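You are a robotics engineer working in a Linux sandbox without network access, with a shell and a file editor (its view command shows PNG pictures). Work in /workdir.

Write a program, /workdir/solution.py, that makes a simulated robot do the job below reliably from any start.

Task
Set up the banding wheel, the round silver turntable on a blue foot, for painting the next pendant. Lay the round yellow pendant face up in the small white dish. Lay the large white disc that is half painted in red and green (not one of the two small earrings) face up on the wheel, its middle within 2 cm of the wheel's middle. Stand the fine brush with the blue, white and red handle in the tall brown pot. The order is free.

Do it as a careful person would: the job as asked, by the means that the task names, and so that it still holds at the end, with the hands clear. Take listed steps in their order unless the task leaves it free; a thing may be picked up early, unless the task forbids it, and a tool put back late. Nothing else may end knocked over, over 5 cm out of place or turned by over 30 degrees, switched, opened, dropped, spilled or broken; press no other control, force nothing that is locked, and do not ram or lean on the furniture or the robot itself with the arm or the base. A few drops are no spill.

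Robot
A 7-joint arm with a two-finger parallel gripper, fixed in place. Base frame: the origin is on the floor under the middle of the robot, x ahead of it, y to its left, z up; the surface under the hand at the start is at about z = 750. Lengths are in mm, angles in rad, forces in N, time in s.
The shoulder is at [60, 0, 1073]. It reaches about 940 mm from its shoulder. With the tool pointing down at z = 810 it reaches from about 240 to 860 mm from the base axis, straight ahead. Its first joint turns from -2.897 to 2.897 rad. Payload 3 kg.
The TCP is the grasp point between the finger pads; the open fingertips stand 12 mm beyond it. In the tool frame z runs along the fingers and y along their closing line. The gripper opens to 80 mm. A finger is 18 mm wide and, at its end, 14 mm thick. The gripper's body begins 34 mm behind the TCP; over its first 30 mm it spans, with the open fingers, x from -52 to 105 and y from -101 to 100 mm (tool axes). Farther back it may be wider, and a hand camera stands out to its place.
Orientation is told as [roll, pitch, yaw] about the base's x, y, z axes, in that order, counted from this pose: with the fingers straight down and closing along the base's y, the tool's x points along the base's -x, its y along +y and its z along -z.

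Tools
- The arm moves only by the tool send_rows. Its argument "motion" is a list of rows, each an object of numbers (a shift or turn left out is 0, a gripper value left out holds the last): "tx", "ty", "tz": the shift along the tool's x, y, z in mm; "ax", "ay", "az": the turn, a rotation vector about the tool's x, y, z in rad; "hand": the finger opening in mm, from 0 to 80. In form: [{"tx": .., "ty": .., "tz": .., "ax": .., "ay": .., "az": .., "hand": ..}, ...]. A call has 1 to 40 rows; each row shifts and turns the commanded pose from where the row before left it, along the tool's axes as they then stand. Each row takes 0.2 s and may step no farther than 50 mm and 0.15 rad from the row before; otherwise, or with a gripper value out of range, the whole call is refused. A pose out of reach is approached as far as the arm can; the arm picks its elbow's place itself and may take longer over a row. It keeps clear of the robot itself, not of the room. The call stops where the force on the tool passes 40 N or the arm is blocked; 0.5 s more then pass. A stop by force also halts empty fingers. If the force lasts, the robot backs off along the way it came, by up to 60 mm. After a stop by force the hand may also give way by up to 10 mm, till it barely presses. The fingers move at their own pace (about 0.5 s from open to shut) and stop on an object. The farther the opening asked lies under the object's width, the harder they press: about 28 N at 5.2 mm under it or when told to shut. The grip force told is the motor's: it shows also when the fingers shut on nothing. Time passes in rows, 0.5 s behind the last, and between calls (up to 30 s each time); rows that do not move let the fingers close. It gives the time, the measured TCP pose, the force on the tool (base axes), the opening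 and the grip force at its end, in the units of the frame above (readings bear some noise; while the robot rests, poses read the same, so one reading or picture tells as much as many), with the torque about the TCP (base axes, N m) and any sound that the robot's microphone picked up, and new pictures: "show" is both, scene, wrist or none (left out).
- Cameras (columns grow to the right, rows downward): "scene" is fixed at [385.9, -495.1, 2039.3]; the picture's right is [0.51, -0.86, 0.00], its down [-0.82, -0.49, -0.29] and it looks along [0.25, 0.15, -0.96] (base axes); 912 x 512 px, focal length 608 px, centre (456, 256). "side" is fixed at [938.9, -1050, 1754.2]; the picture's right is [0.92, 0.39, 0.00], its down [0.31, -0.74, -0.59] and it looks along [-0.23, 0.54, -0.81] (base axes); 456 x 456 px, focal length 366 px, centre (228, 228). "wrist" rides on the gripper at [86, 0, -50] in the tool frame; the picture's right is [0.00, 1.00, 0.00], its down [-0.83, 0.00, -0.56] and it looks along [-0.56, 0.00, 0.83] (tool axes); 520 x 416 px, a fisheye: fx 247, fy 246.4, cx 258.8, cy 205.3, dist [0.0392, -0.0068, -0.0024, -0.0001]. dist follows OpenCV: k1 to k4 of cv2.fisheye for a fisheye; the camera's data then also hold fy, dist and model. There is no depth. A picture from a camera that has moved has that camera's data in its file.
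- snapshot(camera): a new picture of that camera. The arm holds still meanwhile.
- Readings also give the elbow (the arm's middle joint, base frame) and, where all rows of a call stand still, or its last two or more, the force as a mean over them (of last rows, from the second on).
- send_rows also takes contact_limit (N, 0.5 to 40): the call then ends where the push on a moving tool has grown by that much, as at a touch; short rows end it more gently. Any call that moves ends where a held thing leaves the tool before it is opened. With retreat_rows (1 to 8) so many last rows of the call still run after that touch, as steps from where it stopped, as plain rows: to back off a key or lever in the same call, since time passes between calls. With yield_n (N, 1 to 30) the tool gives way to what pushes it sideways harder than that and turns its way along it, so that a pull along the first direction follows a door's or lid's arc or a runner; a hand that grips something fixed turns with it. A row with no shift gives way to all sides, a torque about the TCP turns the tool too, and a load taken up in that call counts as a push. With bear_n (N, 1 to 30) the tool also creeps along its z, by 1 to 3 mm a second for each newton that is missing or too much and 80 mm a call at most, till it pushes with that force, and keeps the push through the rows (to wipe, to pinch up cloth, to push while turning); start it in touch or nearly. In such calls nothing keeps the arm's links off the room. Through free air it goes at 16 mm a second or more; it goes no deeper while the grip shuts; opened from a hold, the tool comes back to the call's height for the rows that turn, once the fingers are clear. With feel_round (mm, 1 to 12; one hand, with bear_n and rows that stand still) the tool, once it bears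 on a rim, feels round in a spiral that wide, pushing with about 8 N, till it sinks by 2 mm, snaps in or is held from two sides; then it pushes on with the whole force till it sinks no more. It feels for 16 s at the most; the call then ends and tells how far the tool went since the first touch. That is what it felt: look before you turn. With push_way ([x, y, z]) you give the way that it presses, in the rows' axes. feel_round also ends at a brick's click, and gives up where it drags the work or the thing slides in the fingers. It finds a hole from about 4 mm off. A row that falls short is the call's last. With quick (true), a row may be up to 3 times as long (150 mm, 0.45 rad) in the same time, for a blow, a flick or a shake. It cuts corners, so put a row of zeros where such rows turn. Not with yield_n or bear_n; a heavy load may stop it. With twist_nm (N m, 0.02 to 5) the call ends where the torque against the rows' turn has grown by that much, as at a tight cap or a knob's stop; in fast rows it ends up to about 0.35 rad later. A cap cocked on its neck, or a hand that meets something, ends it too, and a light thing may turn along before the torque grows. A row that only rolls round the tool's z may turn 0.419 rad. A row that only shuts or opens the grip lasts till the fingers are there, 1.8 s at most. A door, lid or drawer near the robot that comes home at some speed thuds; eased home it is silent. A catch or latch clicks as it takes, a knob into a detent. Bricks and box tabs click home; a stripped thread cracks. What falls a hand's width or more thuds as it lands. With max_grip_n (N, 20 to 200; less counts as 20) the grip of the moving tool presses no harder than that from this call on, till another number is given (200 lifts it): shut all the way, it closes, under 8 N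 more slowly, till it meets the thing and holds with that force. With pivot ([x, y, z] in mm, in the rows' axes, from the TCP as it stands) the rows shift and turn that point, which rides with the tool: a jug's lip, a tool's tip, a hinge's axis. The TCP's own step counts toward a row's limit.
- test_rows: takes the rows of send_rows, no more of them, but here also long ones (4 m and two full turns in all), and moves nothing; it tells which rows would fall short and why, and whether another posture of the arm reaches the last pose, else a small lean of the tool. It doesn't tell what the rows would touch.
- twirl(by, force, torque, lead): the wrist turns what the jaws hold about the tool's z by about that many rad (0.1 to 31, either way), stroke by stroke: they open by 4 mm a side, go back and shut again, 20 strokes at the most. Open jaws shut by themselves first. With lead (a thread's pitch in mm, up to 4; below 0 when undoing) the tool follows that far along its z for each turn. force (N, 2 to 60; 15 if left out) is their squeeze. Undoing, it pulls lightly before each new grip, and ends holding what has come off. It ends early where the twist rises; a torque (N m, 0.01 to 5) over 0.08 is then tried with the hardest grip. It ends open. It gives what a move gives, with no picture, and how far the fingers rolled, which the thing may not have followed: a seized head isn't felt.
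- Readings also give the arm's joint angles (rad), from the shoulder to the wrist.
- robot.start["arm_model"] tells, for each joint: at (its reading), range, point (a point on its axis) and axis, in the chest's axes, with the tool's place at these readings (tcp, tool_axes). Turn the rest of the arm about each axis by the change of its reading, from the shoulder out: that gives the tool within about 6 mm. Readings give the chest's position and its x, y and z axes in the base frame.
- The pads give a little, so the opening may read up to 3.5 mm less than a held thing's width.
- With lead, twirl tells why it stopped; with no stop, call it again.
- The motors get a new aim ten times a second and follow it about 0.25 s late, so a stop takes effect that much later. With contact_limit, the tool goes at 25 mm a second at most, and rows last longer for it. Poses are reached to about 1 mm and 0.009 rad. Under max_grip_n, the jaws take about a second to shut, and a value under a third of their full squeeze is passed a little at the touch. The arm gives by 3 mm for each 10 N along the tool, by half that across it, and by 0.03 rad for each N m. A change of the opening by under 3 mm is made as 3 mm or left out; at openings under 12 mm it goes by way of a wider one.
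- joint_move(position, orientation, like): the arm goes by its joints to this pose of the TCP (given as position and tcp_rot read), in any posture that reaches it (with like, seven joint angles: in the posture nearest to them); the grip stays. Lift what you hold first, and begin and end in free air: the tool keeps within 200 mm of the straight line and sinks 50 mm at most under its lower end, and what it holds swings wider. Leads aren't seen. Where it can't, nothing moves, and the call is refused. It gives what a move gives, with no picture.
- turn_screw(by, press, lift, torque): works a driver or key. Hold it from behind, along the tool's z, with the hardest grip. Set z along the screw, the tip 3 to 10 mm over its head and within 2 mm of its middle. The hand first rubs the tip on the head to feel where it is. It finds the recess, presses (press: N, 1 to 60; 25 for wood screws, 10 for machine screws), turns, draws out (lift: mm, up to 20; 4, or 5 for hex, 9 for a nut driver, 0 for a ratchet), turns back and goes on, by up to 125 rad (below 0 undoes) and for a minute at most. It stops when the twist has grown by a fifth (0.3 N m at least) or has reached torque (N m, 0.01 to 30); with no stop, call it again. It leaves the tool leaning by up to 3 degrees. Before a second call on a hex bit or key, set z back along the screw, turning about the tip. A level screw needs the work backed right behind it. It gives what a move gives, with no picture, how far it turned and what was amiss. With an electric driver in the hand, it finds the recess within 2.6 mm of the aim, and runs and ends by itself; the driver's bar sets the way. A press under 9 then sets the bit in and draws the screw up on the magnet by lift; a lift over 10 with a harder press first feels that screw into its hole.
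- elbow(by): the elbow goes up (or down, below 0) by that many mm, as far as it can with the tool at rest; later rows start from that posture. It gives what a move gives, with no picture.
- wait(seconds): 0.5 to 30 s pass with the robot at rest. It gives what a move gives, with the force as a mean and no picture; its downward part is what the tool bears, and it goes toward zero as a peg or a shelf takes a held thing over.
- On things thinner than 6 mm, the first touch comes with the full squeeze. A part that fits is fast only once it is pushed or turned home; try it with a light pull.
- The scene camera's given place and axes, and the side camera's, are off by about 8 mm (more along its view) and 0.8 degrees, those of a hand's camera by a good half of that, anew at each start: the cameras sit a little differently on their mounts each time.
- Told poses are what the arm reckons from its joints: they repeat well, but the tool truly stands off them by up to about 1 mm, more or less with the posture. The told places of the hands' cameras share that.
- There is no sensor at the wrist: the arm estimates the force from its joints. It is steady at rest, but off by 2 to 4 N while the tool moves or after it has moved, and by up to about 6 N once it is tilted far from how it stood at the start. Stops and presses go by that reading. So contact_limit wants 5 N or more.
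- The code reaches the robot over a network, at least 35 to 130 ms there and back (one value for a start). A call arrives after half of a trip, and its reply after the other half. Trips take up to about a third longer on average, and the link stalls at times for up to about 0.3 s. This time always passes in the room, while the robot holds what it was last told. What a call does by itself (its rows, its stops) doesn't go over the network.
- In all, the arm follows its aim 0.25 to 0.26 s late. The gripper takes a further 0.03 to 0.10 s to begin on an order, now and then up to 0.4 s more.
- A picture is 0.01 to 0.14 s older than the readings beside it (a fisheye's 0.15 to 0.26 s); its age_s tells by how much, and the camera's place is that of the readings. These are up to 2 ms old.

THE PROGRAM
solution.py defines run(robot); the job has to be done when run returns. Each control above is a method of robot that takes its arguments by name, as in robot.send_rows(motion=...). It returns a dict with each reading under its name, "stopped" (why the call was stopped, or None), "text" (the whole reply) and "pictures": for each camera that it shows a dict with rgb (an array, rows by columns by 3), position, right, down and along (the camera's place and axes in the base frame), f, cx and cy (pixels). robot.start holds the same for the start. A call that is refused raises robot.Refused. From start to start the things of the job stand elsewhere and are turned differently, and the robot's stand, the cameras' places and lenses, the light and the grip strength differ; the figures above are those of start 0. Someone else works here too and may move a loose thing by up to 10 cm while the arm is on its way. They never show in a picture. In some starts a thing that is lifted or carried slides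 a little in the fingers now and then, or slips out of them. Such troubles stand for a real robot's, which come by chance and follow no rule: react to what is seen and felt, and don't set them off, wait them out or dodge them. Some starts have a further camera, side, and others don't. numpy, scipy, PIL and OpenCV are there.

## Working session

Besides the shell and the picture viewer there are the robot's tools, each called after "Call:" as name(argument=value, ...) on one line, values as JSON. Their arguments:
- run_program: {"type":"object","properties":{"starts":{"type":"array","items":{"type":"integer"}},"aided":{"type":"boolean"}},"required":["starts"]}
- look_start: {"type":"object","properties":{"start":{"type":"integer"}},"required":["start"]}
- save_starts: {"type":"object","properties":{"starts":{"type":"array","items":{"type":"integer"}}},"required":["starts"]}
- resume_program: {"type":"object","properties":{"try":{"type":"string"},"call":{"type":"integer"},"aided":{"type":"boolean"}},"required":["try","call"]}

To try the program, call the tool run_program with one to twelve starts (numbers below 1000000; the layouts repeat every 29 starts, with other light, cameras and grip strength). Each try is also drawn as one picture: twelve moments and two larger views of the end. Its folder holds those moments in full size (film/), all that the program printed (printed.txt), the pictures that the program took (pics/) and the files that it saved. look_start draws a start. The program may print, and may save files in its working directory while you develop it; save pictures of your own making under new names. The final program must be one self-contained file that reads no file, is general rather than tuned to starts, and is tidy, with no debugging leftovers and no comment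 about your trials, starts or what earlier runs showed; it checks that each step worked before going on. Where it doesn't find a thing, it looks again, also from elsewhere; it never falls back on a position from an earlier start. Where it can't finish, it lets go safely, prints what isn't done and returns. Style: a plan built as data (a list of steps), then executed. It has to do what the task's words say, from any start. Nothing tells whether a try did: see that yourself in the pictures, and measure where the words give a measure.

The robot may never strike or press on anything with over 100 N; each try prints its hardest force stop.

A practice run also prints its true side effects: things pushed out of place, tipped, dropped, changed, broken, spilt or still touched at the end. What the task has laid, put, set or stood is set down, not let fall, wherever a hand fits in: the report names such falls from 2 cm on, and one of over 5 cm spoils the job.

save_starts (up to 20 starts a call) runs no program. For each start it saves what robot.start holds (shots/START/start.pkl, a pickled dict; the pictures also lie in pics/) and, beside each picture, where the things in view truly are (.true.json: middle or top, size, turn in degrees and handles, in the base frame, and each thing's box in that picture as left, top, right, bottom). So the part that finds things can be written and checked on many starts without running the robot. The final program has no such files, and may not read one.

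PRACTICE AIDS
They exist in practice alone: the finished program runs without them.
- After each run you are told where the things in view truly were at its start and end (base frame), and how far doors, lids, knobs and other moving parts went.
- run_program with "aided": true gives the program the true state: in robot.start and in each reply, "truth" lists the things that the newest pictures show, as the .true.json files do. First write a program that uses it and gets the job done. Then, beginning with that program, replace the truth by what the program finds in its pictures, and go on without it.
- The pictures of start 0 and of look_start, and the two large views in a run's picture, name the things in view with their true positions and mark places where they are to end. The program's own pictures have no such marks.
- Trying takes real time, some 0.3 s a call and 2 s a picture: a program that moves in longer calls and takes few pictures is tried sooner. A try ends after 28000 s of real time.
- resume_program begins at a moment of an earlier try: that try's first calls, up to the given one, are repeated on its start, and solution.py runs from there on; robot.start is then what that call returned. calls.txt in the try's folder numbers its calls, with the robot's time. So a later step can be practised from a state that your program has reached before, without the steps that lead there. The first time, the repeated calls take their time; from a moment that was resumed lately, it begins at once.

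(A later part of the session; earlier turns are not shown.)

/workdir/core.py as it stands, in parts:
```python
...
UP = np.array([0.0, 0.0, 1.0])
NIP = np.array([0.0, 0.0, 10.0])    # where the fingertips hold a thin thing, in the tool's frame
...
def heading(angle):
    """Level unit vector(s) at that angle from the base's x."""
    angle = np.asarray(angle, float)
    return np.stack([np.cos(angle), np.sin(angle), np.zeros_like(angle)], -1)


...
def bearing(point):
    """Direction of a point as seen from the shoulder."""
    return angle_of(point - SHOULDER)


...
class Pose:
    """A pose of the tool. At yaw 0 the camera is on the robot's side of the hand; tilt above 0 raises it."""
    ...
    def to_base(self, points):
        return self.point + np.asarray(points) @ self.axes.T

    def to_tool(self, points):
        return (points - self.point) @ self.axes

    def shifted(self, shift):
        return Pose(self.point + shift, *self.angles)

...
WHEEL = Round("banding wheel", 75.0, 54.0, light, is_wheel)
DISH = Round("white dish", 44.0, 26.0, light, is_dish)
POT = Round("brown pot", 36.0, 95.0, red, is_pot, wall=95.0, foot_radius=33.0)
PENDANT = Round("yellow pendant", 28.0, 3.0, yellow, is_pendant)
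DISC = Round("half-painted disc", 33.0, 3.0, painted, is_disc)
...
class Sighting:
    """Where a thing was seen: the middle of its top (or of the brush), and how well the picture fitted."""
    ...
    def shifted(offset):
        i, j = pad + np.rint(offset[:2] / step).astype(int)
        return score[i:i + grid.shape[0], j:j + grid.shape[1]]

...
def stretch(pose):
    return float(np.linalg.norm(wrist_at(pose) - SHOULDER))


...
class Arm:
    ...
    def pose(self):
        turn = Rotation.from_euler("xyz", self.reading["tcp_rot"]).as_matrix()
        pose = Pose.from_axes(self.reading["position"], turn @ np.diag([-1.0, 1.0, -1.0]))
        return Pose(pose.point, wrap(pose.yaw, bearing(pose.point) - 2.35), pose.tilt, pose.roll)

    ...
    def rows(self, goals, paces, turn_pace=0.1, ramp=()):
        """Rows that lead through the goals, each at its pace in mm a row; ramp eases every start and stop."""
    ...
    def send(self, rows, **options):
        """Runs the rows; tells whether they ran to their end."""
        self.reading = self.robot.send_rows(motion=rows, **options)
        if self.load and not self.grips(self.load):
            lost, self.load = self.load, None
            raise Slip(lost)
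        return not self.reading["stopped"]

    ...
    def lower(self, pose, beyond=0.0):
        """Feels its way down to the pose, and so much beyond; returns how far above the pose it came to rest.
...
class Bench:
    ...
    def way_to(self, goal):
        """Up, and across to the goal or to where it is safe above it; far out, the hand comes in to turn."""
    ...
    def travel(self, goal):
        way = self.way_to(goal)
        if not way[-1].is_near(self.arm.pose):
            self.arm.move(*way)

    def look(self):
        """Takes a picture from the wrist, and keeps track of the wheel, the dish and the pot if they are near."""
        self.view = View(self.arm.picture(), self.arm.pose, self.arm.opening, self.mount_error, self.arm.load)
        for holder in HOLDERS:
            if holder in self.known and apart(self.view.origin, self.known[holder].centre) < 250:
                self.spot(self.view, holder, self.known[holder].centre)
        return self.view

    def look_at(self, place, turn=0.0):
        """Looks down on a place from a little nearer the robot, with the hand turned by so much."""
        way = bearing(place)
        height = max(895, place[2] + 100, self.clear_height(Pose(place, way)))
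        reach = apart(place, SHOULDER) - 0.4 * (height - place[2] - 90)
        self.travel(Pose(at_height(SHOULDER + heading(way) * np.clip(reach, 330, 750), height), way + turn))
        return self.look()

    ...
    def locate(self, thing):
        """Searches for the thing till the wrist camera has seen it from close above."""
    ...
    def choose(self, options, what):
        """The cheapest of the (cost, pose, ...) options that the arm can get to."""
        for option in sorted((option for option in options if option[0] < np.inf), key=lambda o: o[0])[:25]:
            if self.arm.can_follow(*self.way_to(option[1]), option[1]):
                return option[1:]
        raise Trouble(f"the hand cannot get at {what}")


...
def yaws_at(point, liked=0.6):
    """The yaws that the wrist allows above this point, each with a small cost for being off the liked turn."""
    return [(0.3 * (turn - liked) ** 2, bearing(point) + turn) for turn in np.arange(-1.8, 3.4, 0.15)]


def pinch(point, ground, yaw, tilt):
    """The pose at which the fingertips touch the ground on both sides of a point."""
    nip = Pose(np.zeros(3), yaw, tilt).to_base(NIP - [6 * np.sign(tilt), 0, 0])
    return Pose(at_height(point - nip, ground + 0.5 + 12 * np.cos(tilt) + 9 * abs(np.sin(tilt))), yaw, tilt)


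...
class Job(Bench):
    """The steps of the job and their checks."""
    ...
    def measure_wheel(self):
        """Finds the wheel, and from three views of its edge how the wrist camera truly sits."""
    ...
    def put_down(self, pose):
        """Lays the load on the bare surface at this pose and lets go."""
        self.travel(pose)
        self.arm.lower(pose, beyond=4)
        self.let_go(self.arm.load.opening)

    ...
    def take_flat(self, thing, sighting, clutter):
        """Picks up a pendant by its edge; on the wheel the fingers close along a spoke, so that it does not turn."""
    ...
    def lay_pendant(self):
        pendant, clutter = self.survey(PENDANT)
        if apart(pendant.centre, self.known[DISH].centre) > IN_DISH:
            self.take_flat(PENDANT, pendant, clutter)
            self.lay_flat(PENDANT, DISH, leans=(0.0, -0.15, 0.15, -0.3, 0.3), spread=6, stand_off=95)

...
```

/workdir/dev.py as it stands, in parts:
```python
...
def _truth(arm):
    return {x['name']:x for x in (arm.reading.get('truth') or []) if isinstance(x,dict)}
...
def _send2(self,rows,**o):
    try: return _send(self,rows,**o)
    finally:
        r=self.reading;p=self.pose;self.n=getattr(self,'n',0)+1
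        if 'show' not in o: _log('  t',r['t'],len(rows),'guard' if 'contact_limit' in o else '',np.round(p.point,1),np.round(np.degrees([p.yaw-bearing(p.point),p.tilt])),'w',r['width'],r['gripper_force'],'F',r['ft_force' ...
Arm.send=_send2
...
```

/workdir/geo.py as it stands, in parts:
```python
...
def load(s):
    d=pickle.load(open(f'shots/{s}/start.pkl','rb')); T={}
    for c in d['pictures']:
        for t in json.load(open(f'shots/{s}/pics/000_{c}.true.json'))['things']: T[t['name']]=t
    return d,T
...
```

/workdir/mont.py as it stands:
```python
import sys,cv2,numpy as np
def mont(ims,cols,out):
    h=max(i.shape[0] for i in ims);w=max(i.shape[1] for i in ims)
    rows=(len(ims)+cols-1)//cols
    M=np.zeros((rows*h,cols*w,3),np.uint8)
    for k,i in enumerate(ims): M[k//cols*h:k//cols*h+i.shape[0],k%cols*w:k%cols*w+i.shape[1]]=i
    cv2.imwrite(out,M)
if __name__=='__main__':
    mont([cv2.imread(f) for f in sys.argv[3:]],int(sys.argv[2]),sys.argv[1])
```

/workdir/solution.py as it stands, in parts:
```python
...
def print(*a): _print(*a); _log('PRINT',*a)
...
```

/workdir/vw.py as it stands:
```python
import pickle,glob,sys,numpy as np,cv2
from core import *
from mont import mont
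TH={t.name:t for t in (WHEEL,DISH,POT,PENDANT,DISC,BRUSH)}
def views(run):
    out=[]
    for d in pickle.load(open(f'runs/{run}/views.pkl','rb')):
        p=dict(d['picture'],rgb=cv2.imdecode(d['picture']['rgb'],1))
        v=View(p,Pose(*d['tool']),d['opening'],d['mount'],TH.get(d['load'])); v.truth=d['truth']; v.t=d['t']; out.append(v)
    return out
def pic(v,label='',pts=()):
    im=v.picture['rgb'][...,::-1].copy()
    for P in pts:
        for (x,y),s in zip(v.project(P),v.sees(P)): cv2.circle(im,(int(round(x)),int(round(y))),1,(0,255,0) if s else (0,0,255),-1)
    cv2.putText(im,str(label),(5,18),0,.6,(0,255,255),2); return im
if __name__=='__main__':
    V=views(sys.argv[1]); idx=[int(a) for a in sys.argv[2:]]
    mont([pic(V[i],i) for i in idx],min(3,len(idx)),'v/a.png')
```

```bash
cd /workdir && sed -n 18,45p runs/022_start2/log.txt | cut -c1-170; grep -n -B12 -m1 "cannot get at" runs/022_start2/log.txt | cut -c1-170; echo ======13; sed -n 15,75p runs/022_start13/log.txt | cut -c1-190; python3 vw.py 022_start2 7 8
```

```text
 spot yellow pendant (array([295.6, 694.2, 807. ]), 0.99)
 spot yellow pendant (array([295.6, 694.2, 807. ]), 0.99)
CHOOSE the yellow pendant cost 0.6 rank 0 [296. 694. 816.] [112.   0.] stretch 647 
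  t 32.6 18  [295.6 694.6 877.2] [112.  -0.] w 80.0 0.0 F [-0.8, -0.5, 2.4]  
  t 33.4 1  [295.6 694.6 877.3] [112.  -0.] w 73.9 0.0 F [-0.9, -0.5, 2.4]  
  t 35.2 6 guard [295.8 694.6 852.1] [112.   0.] w 73.9 0.0 F [0.2, 0.0, 1.7]  
LOOK 6
 spot yellow pendant (array([295.8, 694. , 807. ]), 0.99)
  t 39.5 13 guard [296.2 694.5 816.8] [112.   0.] w 73.9 0.1 F [0.4, -0.6, 1.2] stopped in row 13: touch  
  t 41.4 3  [296.3 694.5 816.8] [112.   0.] w 54.6 28.1 F [0.8, -1.2, 0.3]  
CHOOSE the white dish cost 0.0 rank 0 [572. 479. 788.] [103.   0.] stretch 618 
  t 44.9 18  [402.7 604.3 876.5] [103.  -0.] w 0.0 21.2 F [0.0, 0.6, 1.4] stopped in row 13: the held thing left the tool; the command 
PRINT Again (lay the yellow pendant in the dish): the yellow pendant left the fingers
  t 46.0 1  [402.6 604.4 876.4] [103.   0.] w 80.0 0.1 F [-0.1, 0.7, 1.4]  
  t 50.0 17  [391.7 585.1 895.2] [-0.  0.] w 80.0 0.0 F [-1.8, -0.3, 1.3]  
LOOK 7
 spot yellow pendant None
  t 54.6 11  [ 379.1  364.1 1126.6] [-49.   0.] w 80.0 0.1 F [0.1, 0.8, 0.4]  
  t 61.1 26  [ 406.4 -536.3  954. ] [-0. -0.] w 80.0 0.0 F [0.4, 0.8, 0.1]  
LOOK 8
 spot yellow pendant None
  t 64.3 9  [ 572.8 -375.9  950.6] [-0.  0.] w 80.0 0.1 F [-1.6, 0.7, 1.3]  
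LOOK 9
 spot yellow pendant None
  t 67.5 9  [ 672.5 -167.5  948.8] [ 0. -0.] w 80.0 0.0 F [-0.8, -0.5, 1.9]  
LOOK 10
 spot yellow pendant None
  t 70.8 9  [692.8  63.9 950.6] [-0.  0.] w 80.0 0.0 F [-0.4, -0.8, 0.1]  
160-LOOK 47
161- spot half-painted disc (array([645.2, 160.6, 753. ]), 0.99)
162-  t 219.0 24  [625.4 154.5 894.9] [80.  0.] w 80.0 0.0 F [0.1, 1.0, 1.3]  
163-LOOK 48
164- spot half-painted disc (array([645.3, 160.2, 753. ]), 0.99)
165-CHOOSE the half-painted disc cost 0.0 rank 0 [645. 161. 762.] [34.  0.] stretch 529 
166-  t 223.0 9  [645.5 160.9 876.6] [34.  0.] w 80.0 0.0 F [-1.1, 0.6, 2.3]  
167-  t 226.8 16 guard [645.7 160.8 798.4] [34.  0.] w 80.0 0.0 F [-0.9, 0.3, 1.8]  
168-LOOK 49
169- spot half-painted disc (array([645.2, 160.7, 753. ]), 1.0)
170-  t 231.1 13 guard [645.5 160.2 762.5] [34. -0.] w 80.0 0.0 F [-0.9, 0.6, 1.8] stopped in row 13: touch  
171-  t 232.6 3  [645.1 160.2 762.5] [34. -0.] w 64.7 28.3 F [-1.0, 0.9, 0.8]  
172:PRINT Again (lay the half-painted disc on the wheel): the hand cannot get at the banding wheel
======13
 spot brown pot (array([630.7, 443.5, 845. ]), 0.75)
  t 27.5 14  [260.1 647.  894.6] [-0.  0.] w 80.0 0.1 F [-0.6, -0.2, -0.2]  
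LOOK 5
 spot yellow pendant (array([264.9, 655.2, 807. ]), 0.99)
 spot yellow pendant (array([264.9, 655.1, 807. ]), 0.99)
CHOOSE the yellow pendant cost 0.2 rank 0 [265. 655. 816.] [34.  0.] stretch 600 
  t 31.0 7  [264.7 654.6 877.5] [35. -0.] w 80.0 0.1 F [-0.8, 1.8, -0.1]  
  t 31.9 1  [264.8 654.6 877.7] [34. -0.] w 74.0 0.2 F [-0.4, 1.0, 0.7]  
  t 33.7 6 guard [265.3 656.  851.2] [35.  0.] w 74.0 0.0 F [-1.7, 0.1, 1.0]  
LOOK 6
 spot yellow pendant (array([264.9, 655.5, 807. ]), 0.99)
  t 37.9 13 guard [264.8 655.8 816.2] [35. -0.] w 74.0 0.4 F [-1.3, -1.5, 5.9]  
  t 38.7 3  [264.3 655.5 816.2] [35.  0.] w 65.6 0.1 F [-1.7, 1.9, 0.9] stopped in row 1: the force on the tool passed its limit at  
  t 39.6 1  [264.4 655.5 816.3] [35.  0.] w 74.4 0.1 F [-1.8, 1.5, 1.3]  
PRINT Again (lay the yellow pendant in the dish): the fingers closed to 66 mm, which is not the yellow pendant
  t 42.2 10  [264.2 655.9 876.8] [34.  0.] w 74.4 0.1 F [1.1, 0.2, -1.8]  
  t 43.2 1  [264.2 655.9 876.8] [34.  0.] w 80.0 0.0 F [1.1, 0.2, -1.9]  
  t 45.1 7  [263.8 652.  907. ] [-0.  0.] w 80.0 0.0 F [-3.2, -0.1, 0.9]  
LOOK 7
 spot yellow pendant (array([264.9, 656.1, 807. ]), 0.99)
 spot yellow pendant (array([264.8, 656. , 807. ]), 0.99)
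CHOOSE the yellow pendant cost 3.6 rank 0 [265. 656. 816.] [9. 0.] stretch 601 
  t 48.3 5  [264.6 655.5 877.7] [9. 0.] w 80.0 0.1 F [-0.6, 1.4, 0.3]  
  t 49.2 1  [264.6 655.5 877.7] [9. 0.] w 74.0 0.0 F [-0.6, 1.4, 0.2]  
  t 51.0 6 guard [265.1 656.2 851. ] [ 9. -0.] w 74.0 0.1 F [-2.6, -0.3, 0.5]  
LOOK 8
 spot yellow pendant (array([264.6, 656.2, 807. ]), 0.99)
  t 55.8 13 guard [265.  656.7 816.3] [8. 0.] w 74.0 0.1 F [-0.5, -1.7, -0.6] stopped in row 13: touch  
  t 57.7 3  [264.7 656.3 816.1] [8. 0.] w 54.6 29.0 F [-1.0, 0.0, 2.2]  
CHOOSE the white dish cost 0.0 rank 0 [484. 532. 788.] [95.  0.] stretch 597 
  t 62.4 19  [405.4 585.2 877.4] [86.  0.] w 54.6 30.4 F [-0.9, 0.9, -0.5]  
 spot white dish (array([485.6, 530.2, 776. ]), 0.64)
LOOK 9
 spot white dish (array([485.6, 530.2, 776. ]), 0.64)
  t 65.5 8  [485.7 529.9 802.7] [95. -0.] w 54.6 29.9 F [-1.1, -0.7, 1.3]  
 spot white dish (array([486.1, 529.9, 776. ]), 0.52)
LOOK 10
 rim_is_there 1.0
  t 69.2 13 guard [486.1 530.4 787.9] [95.  0.] w 54.6 30.4 F [-1.0, 0.8, 0.5] stopped in row 11: touch  
LOOK 11
 rim_is_there 1.0
  t 71.3 1  [485.2 529.8 787.8] [95.  0.] w 61.6 0.5 F [-2.4, -0.6, 1.6]  
  t 73.9 10  [485.4 530.  876.5] [95.  0.] w 61.6 0.1 F [-1.4, -0.2, -1.8]  
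  t 74.8 1  [485.4 530.  876.5] [95.  0.] w 79.6 0.0 F [-1.4, -0.1, -1.8]  
  t 78.6 16  [478.8 521.7 895.2] [0. 0.] w 79.6 0.1 F [-0.7, 0.0, -1.8]  
LOOK 12
 spot white dish (array([483.4, 527.9, 776. ]), 1.0)
 spot yellow pendant (array([485.1, 529.8, 753. ]), 0.99)
  t 83.5 13  [640. 141. 895.] [-0.  0.] w 79.6 0.1 F [-1.0, -0.8, -1.0]  
LOOK 13
 spot half-painted disc (array([648.4, 147.2, 753. ]), 0.98)
 spot half-painted disc (array([648.4, 147.2, 753. ]), 0.98)
  t 88.1 13  [628.1 142.4 895.6] [-75.   0.] w 79.6 0.0 F [-0.3, 0.6, 0.1]  
LOOK 14
 spot half-painted disc (array([649. , 147.3, 753. ]), 0.99)
  t 94.6 24  [628.5 142.2 895.7] [80.  0.] w 79.6 0.1 F [-1.4, -0.7, -2.1]  
LOOK 15
 spot half-painted disc (array([648.8, 147. , 753. ]), 0.98)
CHOOSE the half-painted disc cost 0.0 rank 0 [649. 147. 762.] [34.  0.] stretch 529 
  t 98.4 9  [648.6 147.2 876.6] [35.  0.] w 79.6 0.1 F [0.7, 1.0, -0.8]  
  t 102.2 16 guard [648.9 147.4 798.4] [35.  0.] w 79.6 0.0 F [-1.0, -0.6, 0.9]  
```

View /workdir/v/a.png

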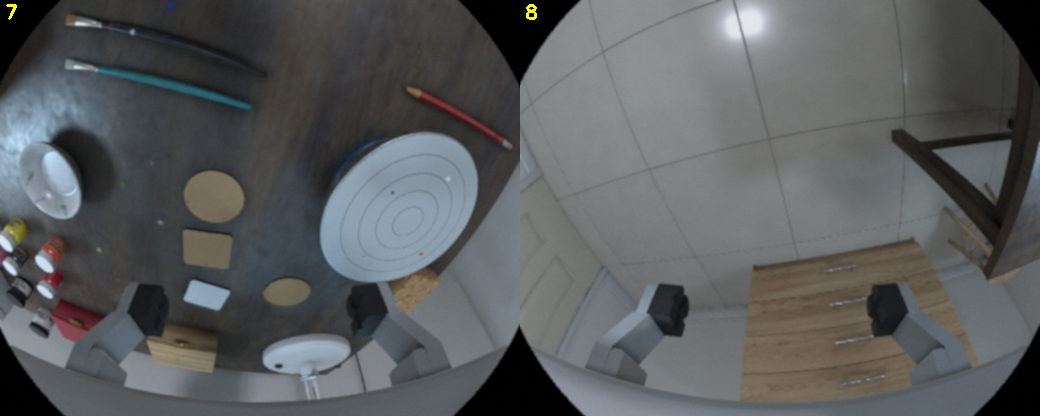

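```bash
cd /workdir && grep -B14 -A3 "met something" runs/022_start11/log.txt | cut -c1-170; grep -B12 -A22 "disc left the" runs/022_start13/log.txt | cut -c1-170; grep -n " 23[12]\.\| 46\.\| 50\." runs/022_start2/calls.txt | head;  grep -n " 3[78]\." runs/022_start13/calls.txt | head -3
cat > exp4.py <<'E'

def run(robot):
    job=Job(robot); arm=job.arm
    job.known={WHEEL:Sighting(np.array([297.,665,804]),1),DISH:Sighting(np.array([573.,481,776]),1),POT:Sighting(np.array([617.,317,845]),1)}
    arm.load=DISC
    print(robot.start['joint angles'],robot.start['elbow'])
    c=job.known[WHEEL].centre
    for turn in (0.6,0,1.5):
        p=pinch(c,804,bearing(c)+turn,0)
        w=job.way_to(p)
        print([np.round(x.point) for x in w]); print(robot.test_rows(motion=arm.rows([*w,p],120,.35)))
E
cat core.py exp4.py > solution.py
```

```text
  t 178.9 13  [ 578.8 -498.3  894.9] [-74.   0.] w 79.9 0.1 F [-1.5, 1.3, 1.1]  
LOOK 24
 spot fine brush (array([ 593.3, -512.4,  752.5]), 0.46)
  t 185.4 24  [ 578.5 -498.8  894.7] [80. -0.] w 79.9 0.1 F [-2.7, 1.9, 2.9]  
LOOK 25
 spot fine brush (array([ 594.7, -511.9,  752.5]), 0.34)
CHOOSE the brush cost 0.3 rank 0 [ 547. -524.  764.] [ 61. -11.] stretch 619 (0.0, 52, -0.2, False)
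  t 188.9 6  [ 546.9 -524.2  878.6] [ 61. -11.] w 79.9 0.1 F [-1.8, 0.9, 2.7]  
  t 190.2 1  [ 547.1 -524.   878.8] [ 61. -11.] w 17.5 0.0 F [-1.9, 0.8, 2.6]  
  t 194.0 16 guard [ 546.7 -524.3  798.8] [ 61. -11.] w 17.5 0.1 F [-2.1, 1.6, 1.9]  
LOOK 26
 spot fine brush None
  t 197.4 13 guard [ 547.5 -524.1  768.6] [ 61. -11.] w 17.5 0.3 F [-3.3, 0.4, 3.9] stopped in row 9: touch a 
  t 198.8 6 guard [ 547.4 -524.4  768.6] [ 61. -11.] w 17.5 0.1 F [-3.3, 0.5, 3.6] stopped in row 4: touch a 
PRINT Again (stand the fine brush in the pot): the hand met something beside the fine brush
  t 201.6 11  [ 546.8 -523.1  878. ] [ 61. -12.] w 17.5 0.1 F [-1.5, -0.8, 1.3]  
  t 202.8 1  [ 546.8 -523.1  877.9] [ 61. -12.] w 79.9 0.0 F [-1.5, -0.9, 1.3]  
  t 205.7 11  [ 579.4 -497.8  895.6] [-0.  0.] w 79.9 0.2 F [-3.1, -1.3, 2.5]  
  t 94.6 24  [628.5 142.2 895.7] [80.  0.] w 79.6 0.1 F [-1.4, -0.7, -2.1]  
LOOK 15
 spot half-painted disc (array([648.8, 147. , 753. ]), 0.98)
CHOOSE the half-painted disc cost 0.0 rank 0 [649. 147. 762.] [34.  0.] stretch 529 
  t 98.4 9  [648.6 147.2 876.6] [35.  0.] w 79.6 0.1 F [0.7, 1.0, -0.8]  
  t 102.2 16 guard [648.9 147.4 798.4] [35.  0.] w 79.6 0.0 F [-1.0, -0.6, 0.9]  
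LOOK 16
 spot half-painted disc (array([649. , 147.9, 753. ]), 0.99)
  t 106.5 14 guard [648.9 147.3 762.2] [34.  0.] w 79.6 0.2 F [-0.6, 2.1, -0.7] stopped in row 14: touch  
  t 108.0 3  [648.8 147.3 762.2] [34.  0.] w 64.6 29.8 F [-0.8, 2.4, -1.2]  
CHOOSE the banding wheel cost 0.0 rank 0 [297. 664. 816.] [34.  0.] stretch 619 
  t 111.7 38  [566.6 258.9 877.2] [34. -0.] w 0.0 22.2 F [-0.1, 0.4, -1.3] stopped in row 14: the held thing left the tool; the command 
PRINT Again (lay the half-painted disc on the wheel): the half-painted disc left the fingers
  t 112.8 1  [566.6 259.  877.2] [34. -0.] w 79.8 0.0 F [-1.1, 0.6, -0.6]  
  t 114.8 7  [547.2 249.  895.4] [ 0. -0.] w 79.8 0.2 F [-0.6, 0.4, 1.2]  
LOOK 17
 spot half-painted disc (array([590.9, 229.2, 753. ]), 0.99)
 spot half-painted disc (array([590.9, 229.2, 753. ]), 0.99)
  t 119.2 13  [571.2 220.8 894.8] [-75.   0.] w 79.8 0.0 F [-2.6, 1.3, -1.0]  
LOOK 18
 spot half-painted disc (array([591.3, 229.3, 753. ]), 0.99)
  t 125.6 24  [571.6 220.7 894.5] [80.  0.] w 79.8 0.1 F [-0.5, 0.3, 1.5]  
LOOK 19
 spot half-painted disc (array([591.5, 229.2, 753. ]), 0.98)
CHOOSE the half-painted disc cost 0.0 rank 0 [591. 229. 762.] [34.  0.] stretch 501 
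  t 129.5 9  [591.  229.4 878.1] [34.  0.] w 79.8 0.0 F [-1.5, -0.5, 0.5]  
  t 133.5 17 guard [591.3 229.3 797.7] [34.  0.] w 79.8 0.0 F [-0.7, 0.7, -0.4]  
LOOK 20
 spot half-painted disc (array([640.3, 311. , 753. ]), 0.98)
PRINT Again (lay the half-painted disc on the wheel): the half-painted disc has moved
  t 137.0 10  [590.6 228.6 876.5] [34.  0.] w 79.8 0.0 F [-1.3, -0.4, -0.6]  
  t 138.9 7  [621.7 301.4 895.8] [-0. -0.] w 79.8 0.0 F [-0.7, -0.7, 0.4]  
LOOK 21
 spot half-painted disc (array([640.3, 310.9, 753. ]), 0.99)
 spot half-painted disc (array([640.3, 310.9, 753. ]), 0.99)
22:22 46.0 s send_rows
23:23 50.0 s send_rows
24:24 50.7 s send_rows
126:126 231.1 s send_rows
127:127 232.6 s send_rows
128:128 232.7 s test_rows
129:129 232.8 s test_rows
130:130 232.8 s test_rows
131:131 232.9 s test_rows
18:18 37.9 s send_rows
19:19 38.7 s send_rows
```

Call:
resume_program(try="runs/022_start2", call=127, aided=true)

```text
start 2: the program ran to its end; ended at 233 s after 3 calls; force stops 0; side effects: ring pendant tipped; pendant is still touched; ring pendant was dropped, not set down; picture: runs/023_start2/film.png
truly, at the start (base frame, mm): yellow pendant middle [296.0, 694.0, 805.0], turned 73.0 degrees; mixing dish middle [573.0, 481.0, 763.0], turned -29.0 degrees; half-painted pendant middle [646.0, 161.0, 751.0], turned 151.0 degrees; banding wheel top top [297.0, 665.0, 804.0], turned -45.0 degrees; fine paint brush middle [782.0, 188.0, 753.0], turned 162.0 degrees; brush pot middle [617.0, 317.0, 797.0], turned 6.0 degrees; bangle stand middle [1275.0, 247.0, 865.0], turned 143.0 degrees; flat paint brush middle [403.0, 453.0, 754.0], turned -53.0 degrees; resin brush middle [426.0, 476.0, 753.0], turned -49.0 degrees
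truly, at the end (base frame, mm): yellow pendant middle [443.0, 593.0, 751.0], turned 67.0 degrees; mixing dish middle [573.0, 481.0, 763.0], turned -29.0 degrees; half-painted pendant middle [645.0, 161.0, 752.0], turned 151.0 degrees; banding wheel top top [297.0, 665.0, 804.0], turned -47.0 degrees; fine paint brush middle [782.0, 188.0, 753.0], turned 162.0 degrees; brush pot middle [617.0, 317.0, 797.0], turned 6.0 degrees; bangle stand middle [1275.0, 247.0, 865.0], turned 143.0 degrees; green paint jar lid middle [778.0, 216.0, 755.0], turned -45.0 degrees; green paint jar middle [769.0, 246.0, 768.0], turned -53.0 degrees; red and white earring middle [899.0, 228.0, 751.0], turned 167.0 degrees; blue paint jar middle [919.0, 106.0, 768.0], turned -35.0 degrees; blue paint jar lid middle [919.0, 106.0, 785.0], turned -35.0 degrees; wooden liner brush middle [891.0, -21.0, 753.0], turned 148.0 degrees; white paint jar middle [790.0, 443.0, 768.0], turned -53.0 degrees; white paint jar lid middle [790.0, 443.0, 785.0], turned -53.0 degrees; daisy pendant middle [912.0, 339.0, 751.0], turned -70.0 degrees
truly, parts that move: banding wheel turns from 0 (shut) to 360 (open) degrees: 0 at the start, -1.7 to 0.1 on the way, -1.7 at the end
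es the last pose)', 'would fall short': 'row 6, 7, 8, 9 (row 6: joint 1 at its end (1 is at the shoulder); short by 42.0 mm and 0.122 rad; another posture of the arm reaches the last pose)', 'truth': [{'name': 'yellow pendant', 'centre': [443.0, 593.0, 751.0], 'size': [56.0, 56.0, 3.0], 'yaw': 67.0, 'tilt': 180, 'foot_top_z': [750.0, 753.0]}, {'name': 'mixing dish', 'centre': [573.0, 481.0, 763.0], 'size': [88.0, 86.0, 26.0], 'yaw': -29.0, 'tilt': 0, 'foot_top_z': [750.0, 776.0]}, {'name': 'half-painted pendant', 'centre': [645.0, 161.0, 752.0], 'size': [66.0, 66.0, 3.0], 'yaw': 151.0, 'tilt': 0, 'foot_top_z': [750.0, 754.0]}, {'name': 'banding wheel top', 'top': [297.0, 665.0, 804.0], 'size': [104.0, 104.0], 'yaw': -47.0}, {'name': 'fine paint brush', 'centre': [782.0, 188.0, 753.0], 'size': [190.0, 5.0, 5.0], 'yaw': 162.0, 'tilt': 0, 'foot_top_z': [750.0, 755.0]}, {'name': 'brush pot', 'centre': [617.0, 317.0, 797.0], 'size': [72.0, 72.0, 95.0], 'yaw': 6.0, 'tilt': 0, 'foot_top_z': [750.0, 845.0]}, {'name': 'bangle stand', 'centre': [1275.0, 247.0, 865.0], 'size': [220.0, 105.0, 230.0], 'yaw': 143.0, 'tilt': 0, 'foot_top_z': [750.0, 980.0]}, {'name': 'green paint jar lid', 'centre': [778.0, 216.0, 755.0], 'size': [30.0, 30.0, 10.0], 'yaw': -45.0, 'tilt': 180, 'foot_top_z': [750.0, 760.0]}, {'name': 'green paint jar', 'centre': [769.0, 246.0, 768.0], 'size': [31.0, 31.0, 37.0], 'yaw': -53.0, 'tilt': 0, 'foot_top_z': [750.0, 787.0]}, {'name': 'red and white earring', 'centre': [899.0, 228.0, 751.0], 'size': [30.0, 30.0, 3.0], 'yaw': 167.0, 'tilt': 0, 'foot_top_z': [750.0, 753.0]}, {'name': 'blue paint jar', 'centre': [919.0, 106.0, 768.0], 'size': [31.0, 31.0, 37.0], 'yaw': -35.0, 'tilt': 0, 'foot_top_z': [750.0, 787.0]}, {'name': 'blue paint jar lid', 'centre': [919.0,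 106.0, 785.0], 'size': [30.0, 30.0, 10.0], 'yaw': -35.0, 'tilt': 0, 'foot_top_z': [780.0, 790.0]}, {'name': 'wooden liner brush', 'centre': [891.0, -21.0, 753.0], 'size': [200.0, 6.0, 6.0], 'yaw': 148.0, 'tilt': 0, 'foot_top_z': [750.0, 756.0]}, {'name': 'white paint jar', 'centre': [790.0, 443.0, 768.0], 'size': [31.0, 31.0, 37.0], 'yaw': -53.0, 'tilt': 0, 'foot_top_z': [750.0, 787.0]}, {'name': 'white paint jar lid', 'centre': [790.0, 443.0, 785.0], 'size': [30.0, 30.0, 10.0], 'yaw': -53.0, 'tilt': 0, 'foot_top_z': [780.0, 790.0]}, {'name': 'daisy pendant', 'centre': [912.0, 339.0, 751.0], 'size': [48.0, 48.0, 3.0], 'yaw': -70.0, 'tilt': 0, 'foot_top_z': [750.0, 753.0]}], 'pictures': {}}
```

```bash
cd /workdir && python3 vw.py 022_start11 23 26 27; python3 - <<'E'
from vw import *
V=views('022_start11')
for i in range(20,31): print(i,V[i].t,V[i].truth.get('fine paint brush'))
E
awk '/CHOOSE the brush/{f=1} f' runs/022_start11/log.txt | head -22 | cut -c1-150
```

```text
20 131.1 {'name': 'fine paint brush', 'centre': [636.0, -470.0, 753.0], 'size': [190.0, 5.0, 5.0], 'yaw': 117.0, 'tilt': 0, 'foot_top_z': [750.0, 755.0]}
21 137.7 {'name': 'fine paint brush', 'centre': [636.0, -470.0, 753.0], 'size': [190.0, 5.0, 5.0], 'yaw': 117.0, 'tilt': 0, 'foot_top_z': [750.0, 755.0]}
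22 149.3 {'name': 'fine paint brush', 'centre': [636.0, -470.0, 753.0], 'size': [190.0, 5.0, 5.0], 'yaw': 117.0, 'tilt': 0, 'foot_top_z': [750.0, 755.0]}
23 175.1 {'name': 'fine paint brush', 'centre': [594.0, -512.0, 753.0], 'size': [190.0, 5.0, 5.0], 'yaw': -166.0, 'tilt': 0, 'foot_top_z': [750.0, 755.0]}
24 179.7 {'name': 'fine paint brush', 'centre': [594.0, -512.0, 753.0], 'size': [190.0, 5.0, 5.0], 'yaw': -166.0, 'tilt': 0, 'foot_top_z': [750.0, 755.0]}
25 186.2 {'name': 'fine paint brush', 'centre': [594.0, -512.0, 753.0], 'size': [190.0, 5.0, 5.0], 'yaw': -166.0, 'tilt': 0, 'foot_top_z': [750.0, 755.0]}
26 194.8 {'name': 'fine paint brush', 'centre': [535.0, -506.0, 753.0], 'size': [190.0, 5.0, 5.0], 'yaw': -166.0, 'tilt': 0, 'foot_top_z': [750.0, 755.0]}
27 206.5 {'name': 'fine paint brush', 'centre': [535.0, -506.0, 753.0], 'size': [190.0, 5.0, 5.0], 'yaw': -166.0, 'tilt': 0, 'foot_top_z': [750.0, 755.0]}
28 211.1 {'name': 'fine paint brush', 'centre': [535.0, -506.0, 753.0], 'size': [190.0, 5.0, 5.0], 'yaw': -166.0, 'tilt': 0, 'foot_top_z': [750.0, 755.0]}
29 217.6 {'name': 'fine paint brush', 'centre': [535.0, -506.0, 753.0], 'size': [190.0, 5.0, 5.0], 'yaw': -166.0, 'tilt': 0, 'foot_top_z': [750.0, 755.0]}
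30 226.0 {'name': 'fine paint brush', 'centre': [535.0, -506.0, 753.0], 'size': [190.0, 5.0, 5.0], 'yaw': -166.0, 'tilt': 0, 'foot_top_z': [750.0, 755.0]}
CHOOSE the brush cost 14.8 rank 0 [ 643. -486.  762.] [-24.   0.] stretch 679 (14.68, -17, 0.0, False)
CHOOSE a free place cost 1.8 rank 0 [ 612. -507.  762.] [56.  0.] stretch 669 
  t 143.5 17  [ 643.3 -485.8  876.6] [-23.   0.] w 77.5 0.0 F [-3.2, 2.1, 2.6]  
  t 144.7 1  [ 643.2 -485.9  876.9] [-23.   0.] w 17.5 0.0 F [-3.1, 0.7, 1.5]  
  t 148.5 16 guard [ 642.8 -485.6  797.4] [-24.   0.] w 17.5 0.0 F [-2.5, 0.7, 1.6]  
LOOK 22
 spot fine brush (array([ 636.1, -471.5,  752.5]), 0.42)
  t 153.1 13 guard [ 643.9 -486.   762. ] [-23.   0.] w 17.5 0.1 F [-2.7, 1.4, 1.8] stopped in row 13: touch  
  t 154.5 3  [ 643.9 -486.   762.1] [-23.   0.] w 4.0 34.0 F [-2.6, -0.2, 1.3]  
  t 159.9 23  [ 611.4 -506.9  877. ] [56. -0.] w 4.0 34.0 F [-3.4, 2.3, 2.3]  
  t 166.5 29 guard [ 611.3 -507.1  762.1] [56.  0.] w 4.0 34.3 F [-3.6, 2.7, 3.4] stopped in row 29: touch  
  t 167.6 1  [ 611.3 -507.   762.1] [56.  0.] w 17.2 0.0 F [-3.5, 1.9, 3.5]  
  t 170.4 11  [ 610.9 -506.9  877.4] [56.  0.] w 17.2 0.0 F [-3.6, 1.4, 1.8]  
  t 171.6 1  [ 610.9 -506.8  877.3] [56.  0.] w 79.9 0.2 F [-3.6, 1.3, 1.9]  
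  t 174.2 10  [ 618.9 -458.8  895.2] [0. 0.] w 79.9 0.0 F [-2.1, 0.8, 2.5]  
LOOK 23
 spot fine brush (array([ 593.2, -512.8,  752.5]), 0.39)
 spot fine brush (array([ 593.3, -512.7,  752.5]), 0.39)
  t 178.9 13  [ 578.8 -498.3  894.9] [-74.   0.] w 79.9 0.1 F [-1.5, 1.3, 1.1]  
LOOK 24
 spot fine brush (array([ 593.3, -512.4,  752.5]), 0.46)
  t 185.4 24  [ 578.5 -498.8  894.7] [80. -0.] w 79.9 0.1 F [-2.7, 1.9, 2.9]  
```

View /workdir/v/a.png

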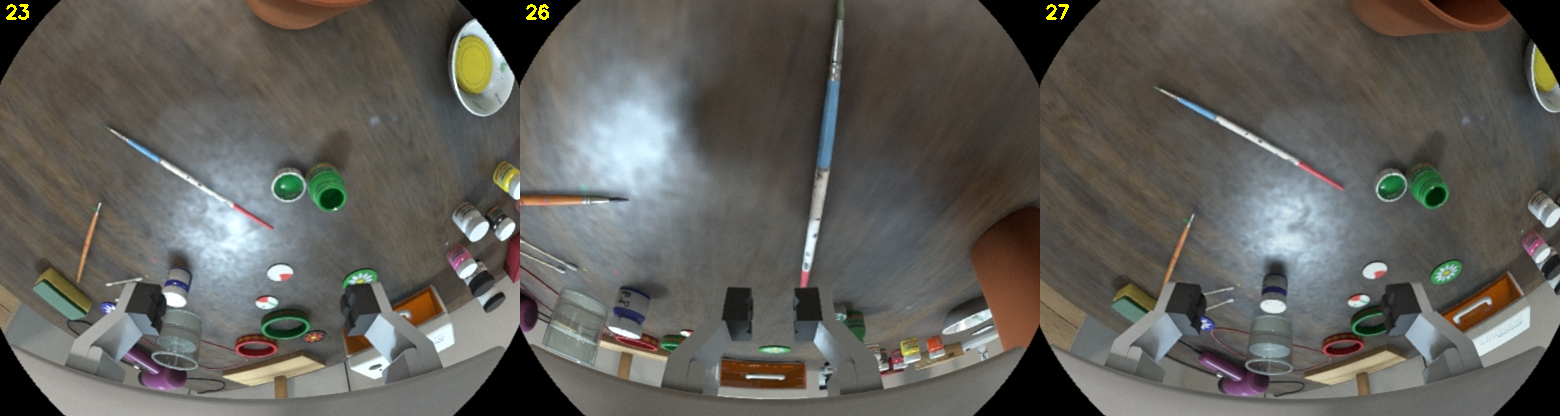

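```bash
cd /workdir && head -1 runs/023_start2/printed.txt | cut -c1-200; python3 - <<'E'
from geo import *
for s in (0,1,2,3,9,26):
    d,T=load(s); print(s,d['joint angles'],d['position'],d['tcp_rot'])
print([(j['range']) for j in d['arm_model']['joints']] if 'joints' in d['arm_model'] else d['arm_model'])
E
grep -h -A1 "^LOOK" runs/0{11,13,22}*/log.txt >/dev/null; for f in runs/0{11,13,22}*/log.txt; do awk '/guard/{g=NR} /^ spot/{ if (NR-g<=2 && g>0) print $2,$3,($NF=="None"?"None":"ok") }' $f; done | sort | uniq -c; cat ik.py | head -40
```

```text
[2.311, -1.463, -1.861, 1.859, -1.548, 1.258, 0.141] [332.1, -181.1, 1084.1]
0 [-0.419, -0.534, -0.34, 2.454, -0.183, 1.201, -0.648] [333.4, -285.9, 1114.7] [-0.002, -0.002, 0.0]
1 [0.124, -0.436, 0.023, 2.438, 0.014, 1.138, 0.14] [468.3, 61.8, 1102.2] [0.003, -0.002, -0.002]
2 [0.813, -0.225, 0.035, 2.175, 0.007, 1.192, 0.845] [380.2, 364.7, 1126.7] [0.0, 0.0, 0.0]
3 [1.276, -0.251, 0.024, 2.107, 0.005, 1.288, 1.297] [187.5, 463.9, 1164.4] [0.0, 0.0, 0.002]
9 [0.023, -0.518, 0.0, 2.531, 0.002, 1.131, 0.023] [445.3, 9.0, 1091.9] [0.002, 0.0, 0.0]
26 [0.133, -0.408, 0.021, 2.279, 0.009, 1.271, 0.15] [484.3, 67.5, 1154.3] [0.0, -0.002, 0.0]
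{'at': [0.13299, -0.40858, 0.02147, 2.27923, 0.00942, 1.2699, 0.15027], 'range': [[-2.86234, 2.86234], [-1.72788, 1.72788], [-2.86234, 2.86234], [0.10472, 3.03687], [-2.86234, 2.86234], [-0.57596, 3.12414], [-3.64774, 2.07694]], 'point': [[60.0, 0.0, 0.0], [60.0, 0.0, 0.0], [-64.5, -16.6, 290.0], [10.3, -4.9, 322.8], [397.0, 54.4, 288.2], [397.0, 54.4, 288.2], [484.2, 67.6, 181.3]], 'axis': [[0.0, 0.0, 1.0], [-0.1326, 0.9912, 0.0], [-0.3939, -0.0527, 0.9177], [-0.1521, 0.9883, -0.0086], [0.9447, 0.1428, -0.2953], [-0.1494, 0.9888, 0.0004], [0.001, 0.0005, -1.0]], 'slides': [False, False, False, False, False, False, False], 'tcp': [484.3, 67.6, 81.3], 'tool_axes': [[-1.0, 0.0003, -0.001], [0.0003, 1.0, 0.0005], [0.001, 0.0005, -1.0]]}
     11 banding wheel ok
      3 fine brush None
     35 fine brush ok
     35 half-painted disc ok
     20 white dish ok
     21 yellow pendant ok
import numpy as np,pickle
from scipy.spatial.transform import Rotation as Rot
from lib0 import down
d=pickle.load(open('shots/0/start.pkl','rb'));M=d['arm_model']
at=np.array(M['at']);pt=np.array(M['point']);ax=np.array(M['axis']);ax/=np.linalg.norm(ax,axis=1)[:,None];rg=np.array(M['range'])
def fk(q):
    R=np.eye(3);t=np.zeros(3);P=[];A=[]
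    for i in range(7):
        P.append(R@pt[i]+t);A.append(R@ax[i])
        Q=Rot.from_rotvec(ax[i]*(q[i]-at[i])).as_matrix(); t=R@(pt[i]-Q@pt[i])+t; R=R@Q
    return R@M['tcp']+t+[0,0,1073],R@np.array(M['tool_axes']).T,np.array(P)+[0,0,1073],np.array(A)
def ik(q,p,R,n=30):
    q=q.copy()
    for _ in range(n):
        a,B,P,A=fk(q); e=np.r_[(p-a)/300,Rot.from_matrix(R@B.T).as_rotvec()]
        if np.abs(e).max()<1e-3: break
        J=np.vstack([np.cross(A,a-P).T/300,A.T]); dq=J.T@np.linalg.solve(J@J.T+1e-3*np.eye(6),e)
        q=np.clip(q+dq*min(1,.3/np.abs(dq).max()),rg[:,0]+.03,rg[:,1]-.03)
    return q,np.abs(e).max()
if __name__=='__main__':
  for r in (480,560,650,750,830,880):
    print('r',r)
    for rel in (-120,-105,-90,-75,-60,-30,0,60,90,120,150,180):
        q=np.array([0,.4,0,2,0,.6,0.]);p=np.array([60+r,0,900.]);worst=0
        for f in np.linspace(0,1,8): q,e=ik(q,p,down(np.radians(rel)*f,0))
        for f in np.linspace(0,1,8): q,e=ik(q,p,down(np.radians(rel),np.radians(56)*f)); worst=max(worst,e)
        print('  ',rel,'ok' if worst<.003 else 'NO',np.round(q,1) if worst<.003 else '',end=';')
    print()
```

```bash
cd /workdir && cat > exp5.py <<'E'

def flip(job,thing,name):
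    arm=job.arm; centre=job.known[WHEEL].centre
    def rep(tag):
        job.look(); t=_truth(arm).get(name); r=arm.reading
        print(tag,r['t'],r['width'],r['ft_force'],t and (np.round(arm.pose.to_tool(np.array(t['centre']))),t['tilt']))
    def at(yaw,back,h,tilt):
        p=Pose(np.zeros(3),yaw,tilt); return p.shifted(centre-back*heading(yaw)+h*UP-p.to_base(NIP))
    opts=[]
    for cost,yaw in yaws_at(centre):
        way=[at(yaw,83+thing.radius,12,.7),at(yaw,75+thing.radius*.75,12,.7),at(yaw,75,19,.7),at(yaw,45,19,.7),at(yaw,0,14,0)]
        opts.append((cost+sum((max(0,stretch(p)-660)/12)**2 for p in way),*way))
    way=job.choose(opts,'rim')
    job.travel(way[0]); arm.lower(way[0]); rep('begin')
    for p in way[1:]:
        ok=arm.send(arm.rows([p],4.0,0.06),contact_limit=15); rep(ok)
    job.put_down(pinch(centre,804,way[0].yaw,0)); job.look_at(centre); rep('end')
def run(robot):
    job=Job(robot); arm=job.arm
    job.measure_wheel(); job.known[DISH]=Sighting(np.array([573.,481,776]),1); job.known[POT]=Sighting(np.array([617.,317,845]),1)
    try:
        s=Sighting(np.array([443.,593,753]),1); job.look_at(s.centre)
        job.take_flat(PENDANT,s,None); flip(job,PENDANT,'yellow pendant')
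        job.lay_pendant()
        s=job.locate(DISC); job.take_flat(DISC,s,None); flip(job,DISC,'half-painted pendant')
    except Trouble as e: print(e)
E
cat core.py exp5.py dev.py > solution.py
```

```text
(no output)
```

Call:
resume_program(try="runs/022_start2", call=24, aided=true)

```text
start 2: the program ran to its end; ended at 105 s after 27 calls; force stops 0; side effects: ring pendant tipped; square is still touched; ring pendant was dropped, not set down; picture: runs/024_start2/film.png
truly, at the start (base frame, mm): yellow pendant middle [296.0, 694.0, 805.0], turned 73.0 degrees; mixing dish middle [573.0, 481.0, 763.0], turned -29.0 degrees; half-painted pendant middle [646.0, 161.0, 751.0], turned 151.0 degrees; banding wheel top top [297.0, 665.0, 804.0], turned -45.0 degrees; fine paint brush middle [782.0, 188.0, 753.0], turned 162.0 degrees; brush pot middle [617.0, 317.0, 797.0], turned 6.0 degrees; bangle stand middle [1275.0, 247.0, 865.0], turned 143.0 degrees; flat paint brush middle [403.0, 453.0, 754.0], turned -53.0 degrees; resin brush middle [426.0, 476.0, 753.0], turned -49.0 degrees
truly, at the end (base frame, mm): yellow pendant middle [443.0, 593.0, 751.0], turned 67.0 degrees; mixing dish middle [573.0, 481.0, 763.0], turned -29.0 degrees; half-painted pendant middle [646.0, 161.0, 751.0], turned 151.0 degrees; banding wheel top top [297.0, 665.0, 804.0], turned -47.0 degrees; fine paint brush middle [782.0, 188.0, 753.0], turned 162.0 degrees; brush pot middle [617.0, 317.0, 797.0], turned 6.0 degrees; bangle stand middle [1275.0, 247.0, 865.0], turned 143.0 degrees; square pendant blank middle [488.0, 644.0, 752.0], turned -39.0 degrees; resin brush middle [426.0, 476.0, 753.0], turned -49.0 degrees; flat paint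 brush middle [403.0, 453.0, 754.0], turned -53.0 degrees; square pendant blank middle [541.0, 711.0, 752.0], turned -54.0 degrees; banding wheel base middle [297.0, 665.0, 768.0], turned -45.0 degrees; round pendant blank middle [445.0, 757.0, 751.0], turned -30.0 degrees; banding wheel middle [297.0, 665.0, 798.0], turned to -1.7 degrees (shut 0.0, open 360.0); orange paint jar middle [680.0, 542.0, 768.0], turned -79.0 degrees; orange paint jar lid middle [680.0, 542.0, 785.0], turned -79.0 degrees
truly, parts that move: banding wheel turns from 0 (shut) to 360 (open) degrees: 0 at the start, -1.7 to 0.1 on the way, -1.7 at the end
the hand met something beside the yellow pendant
```

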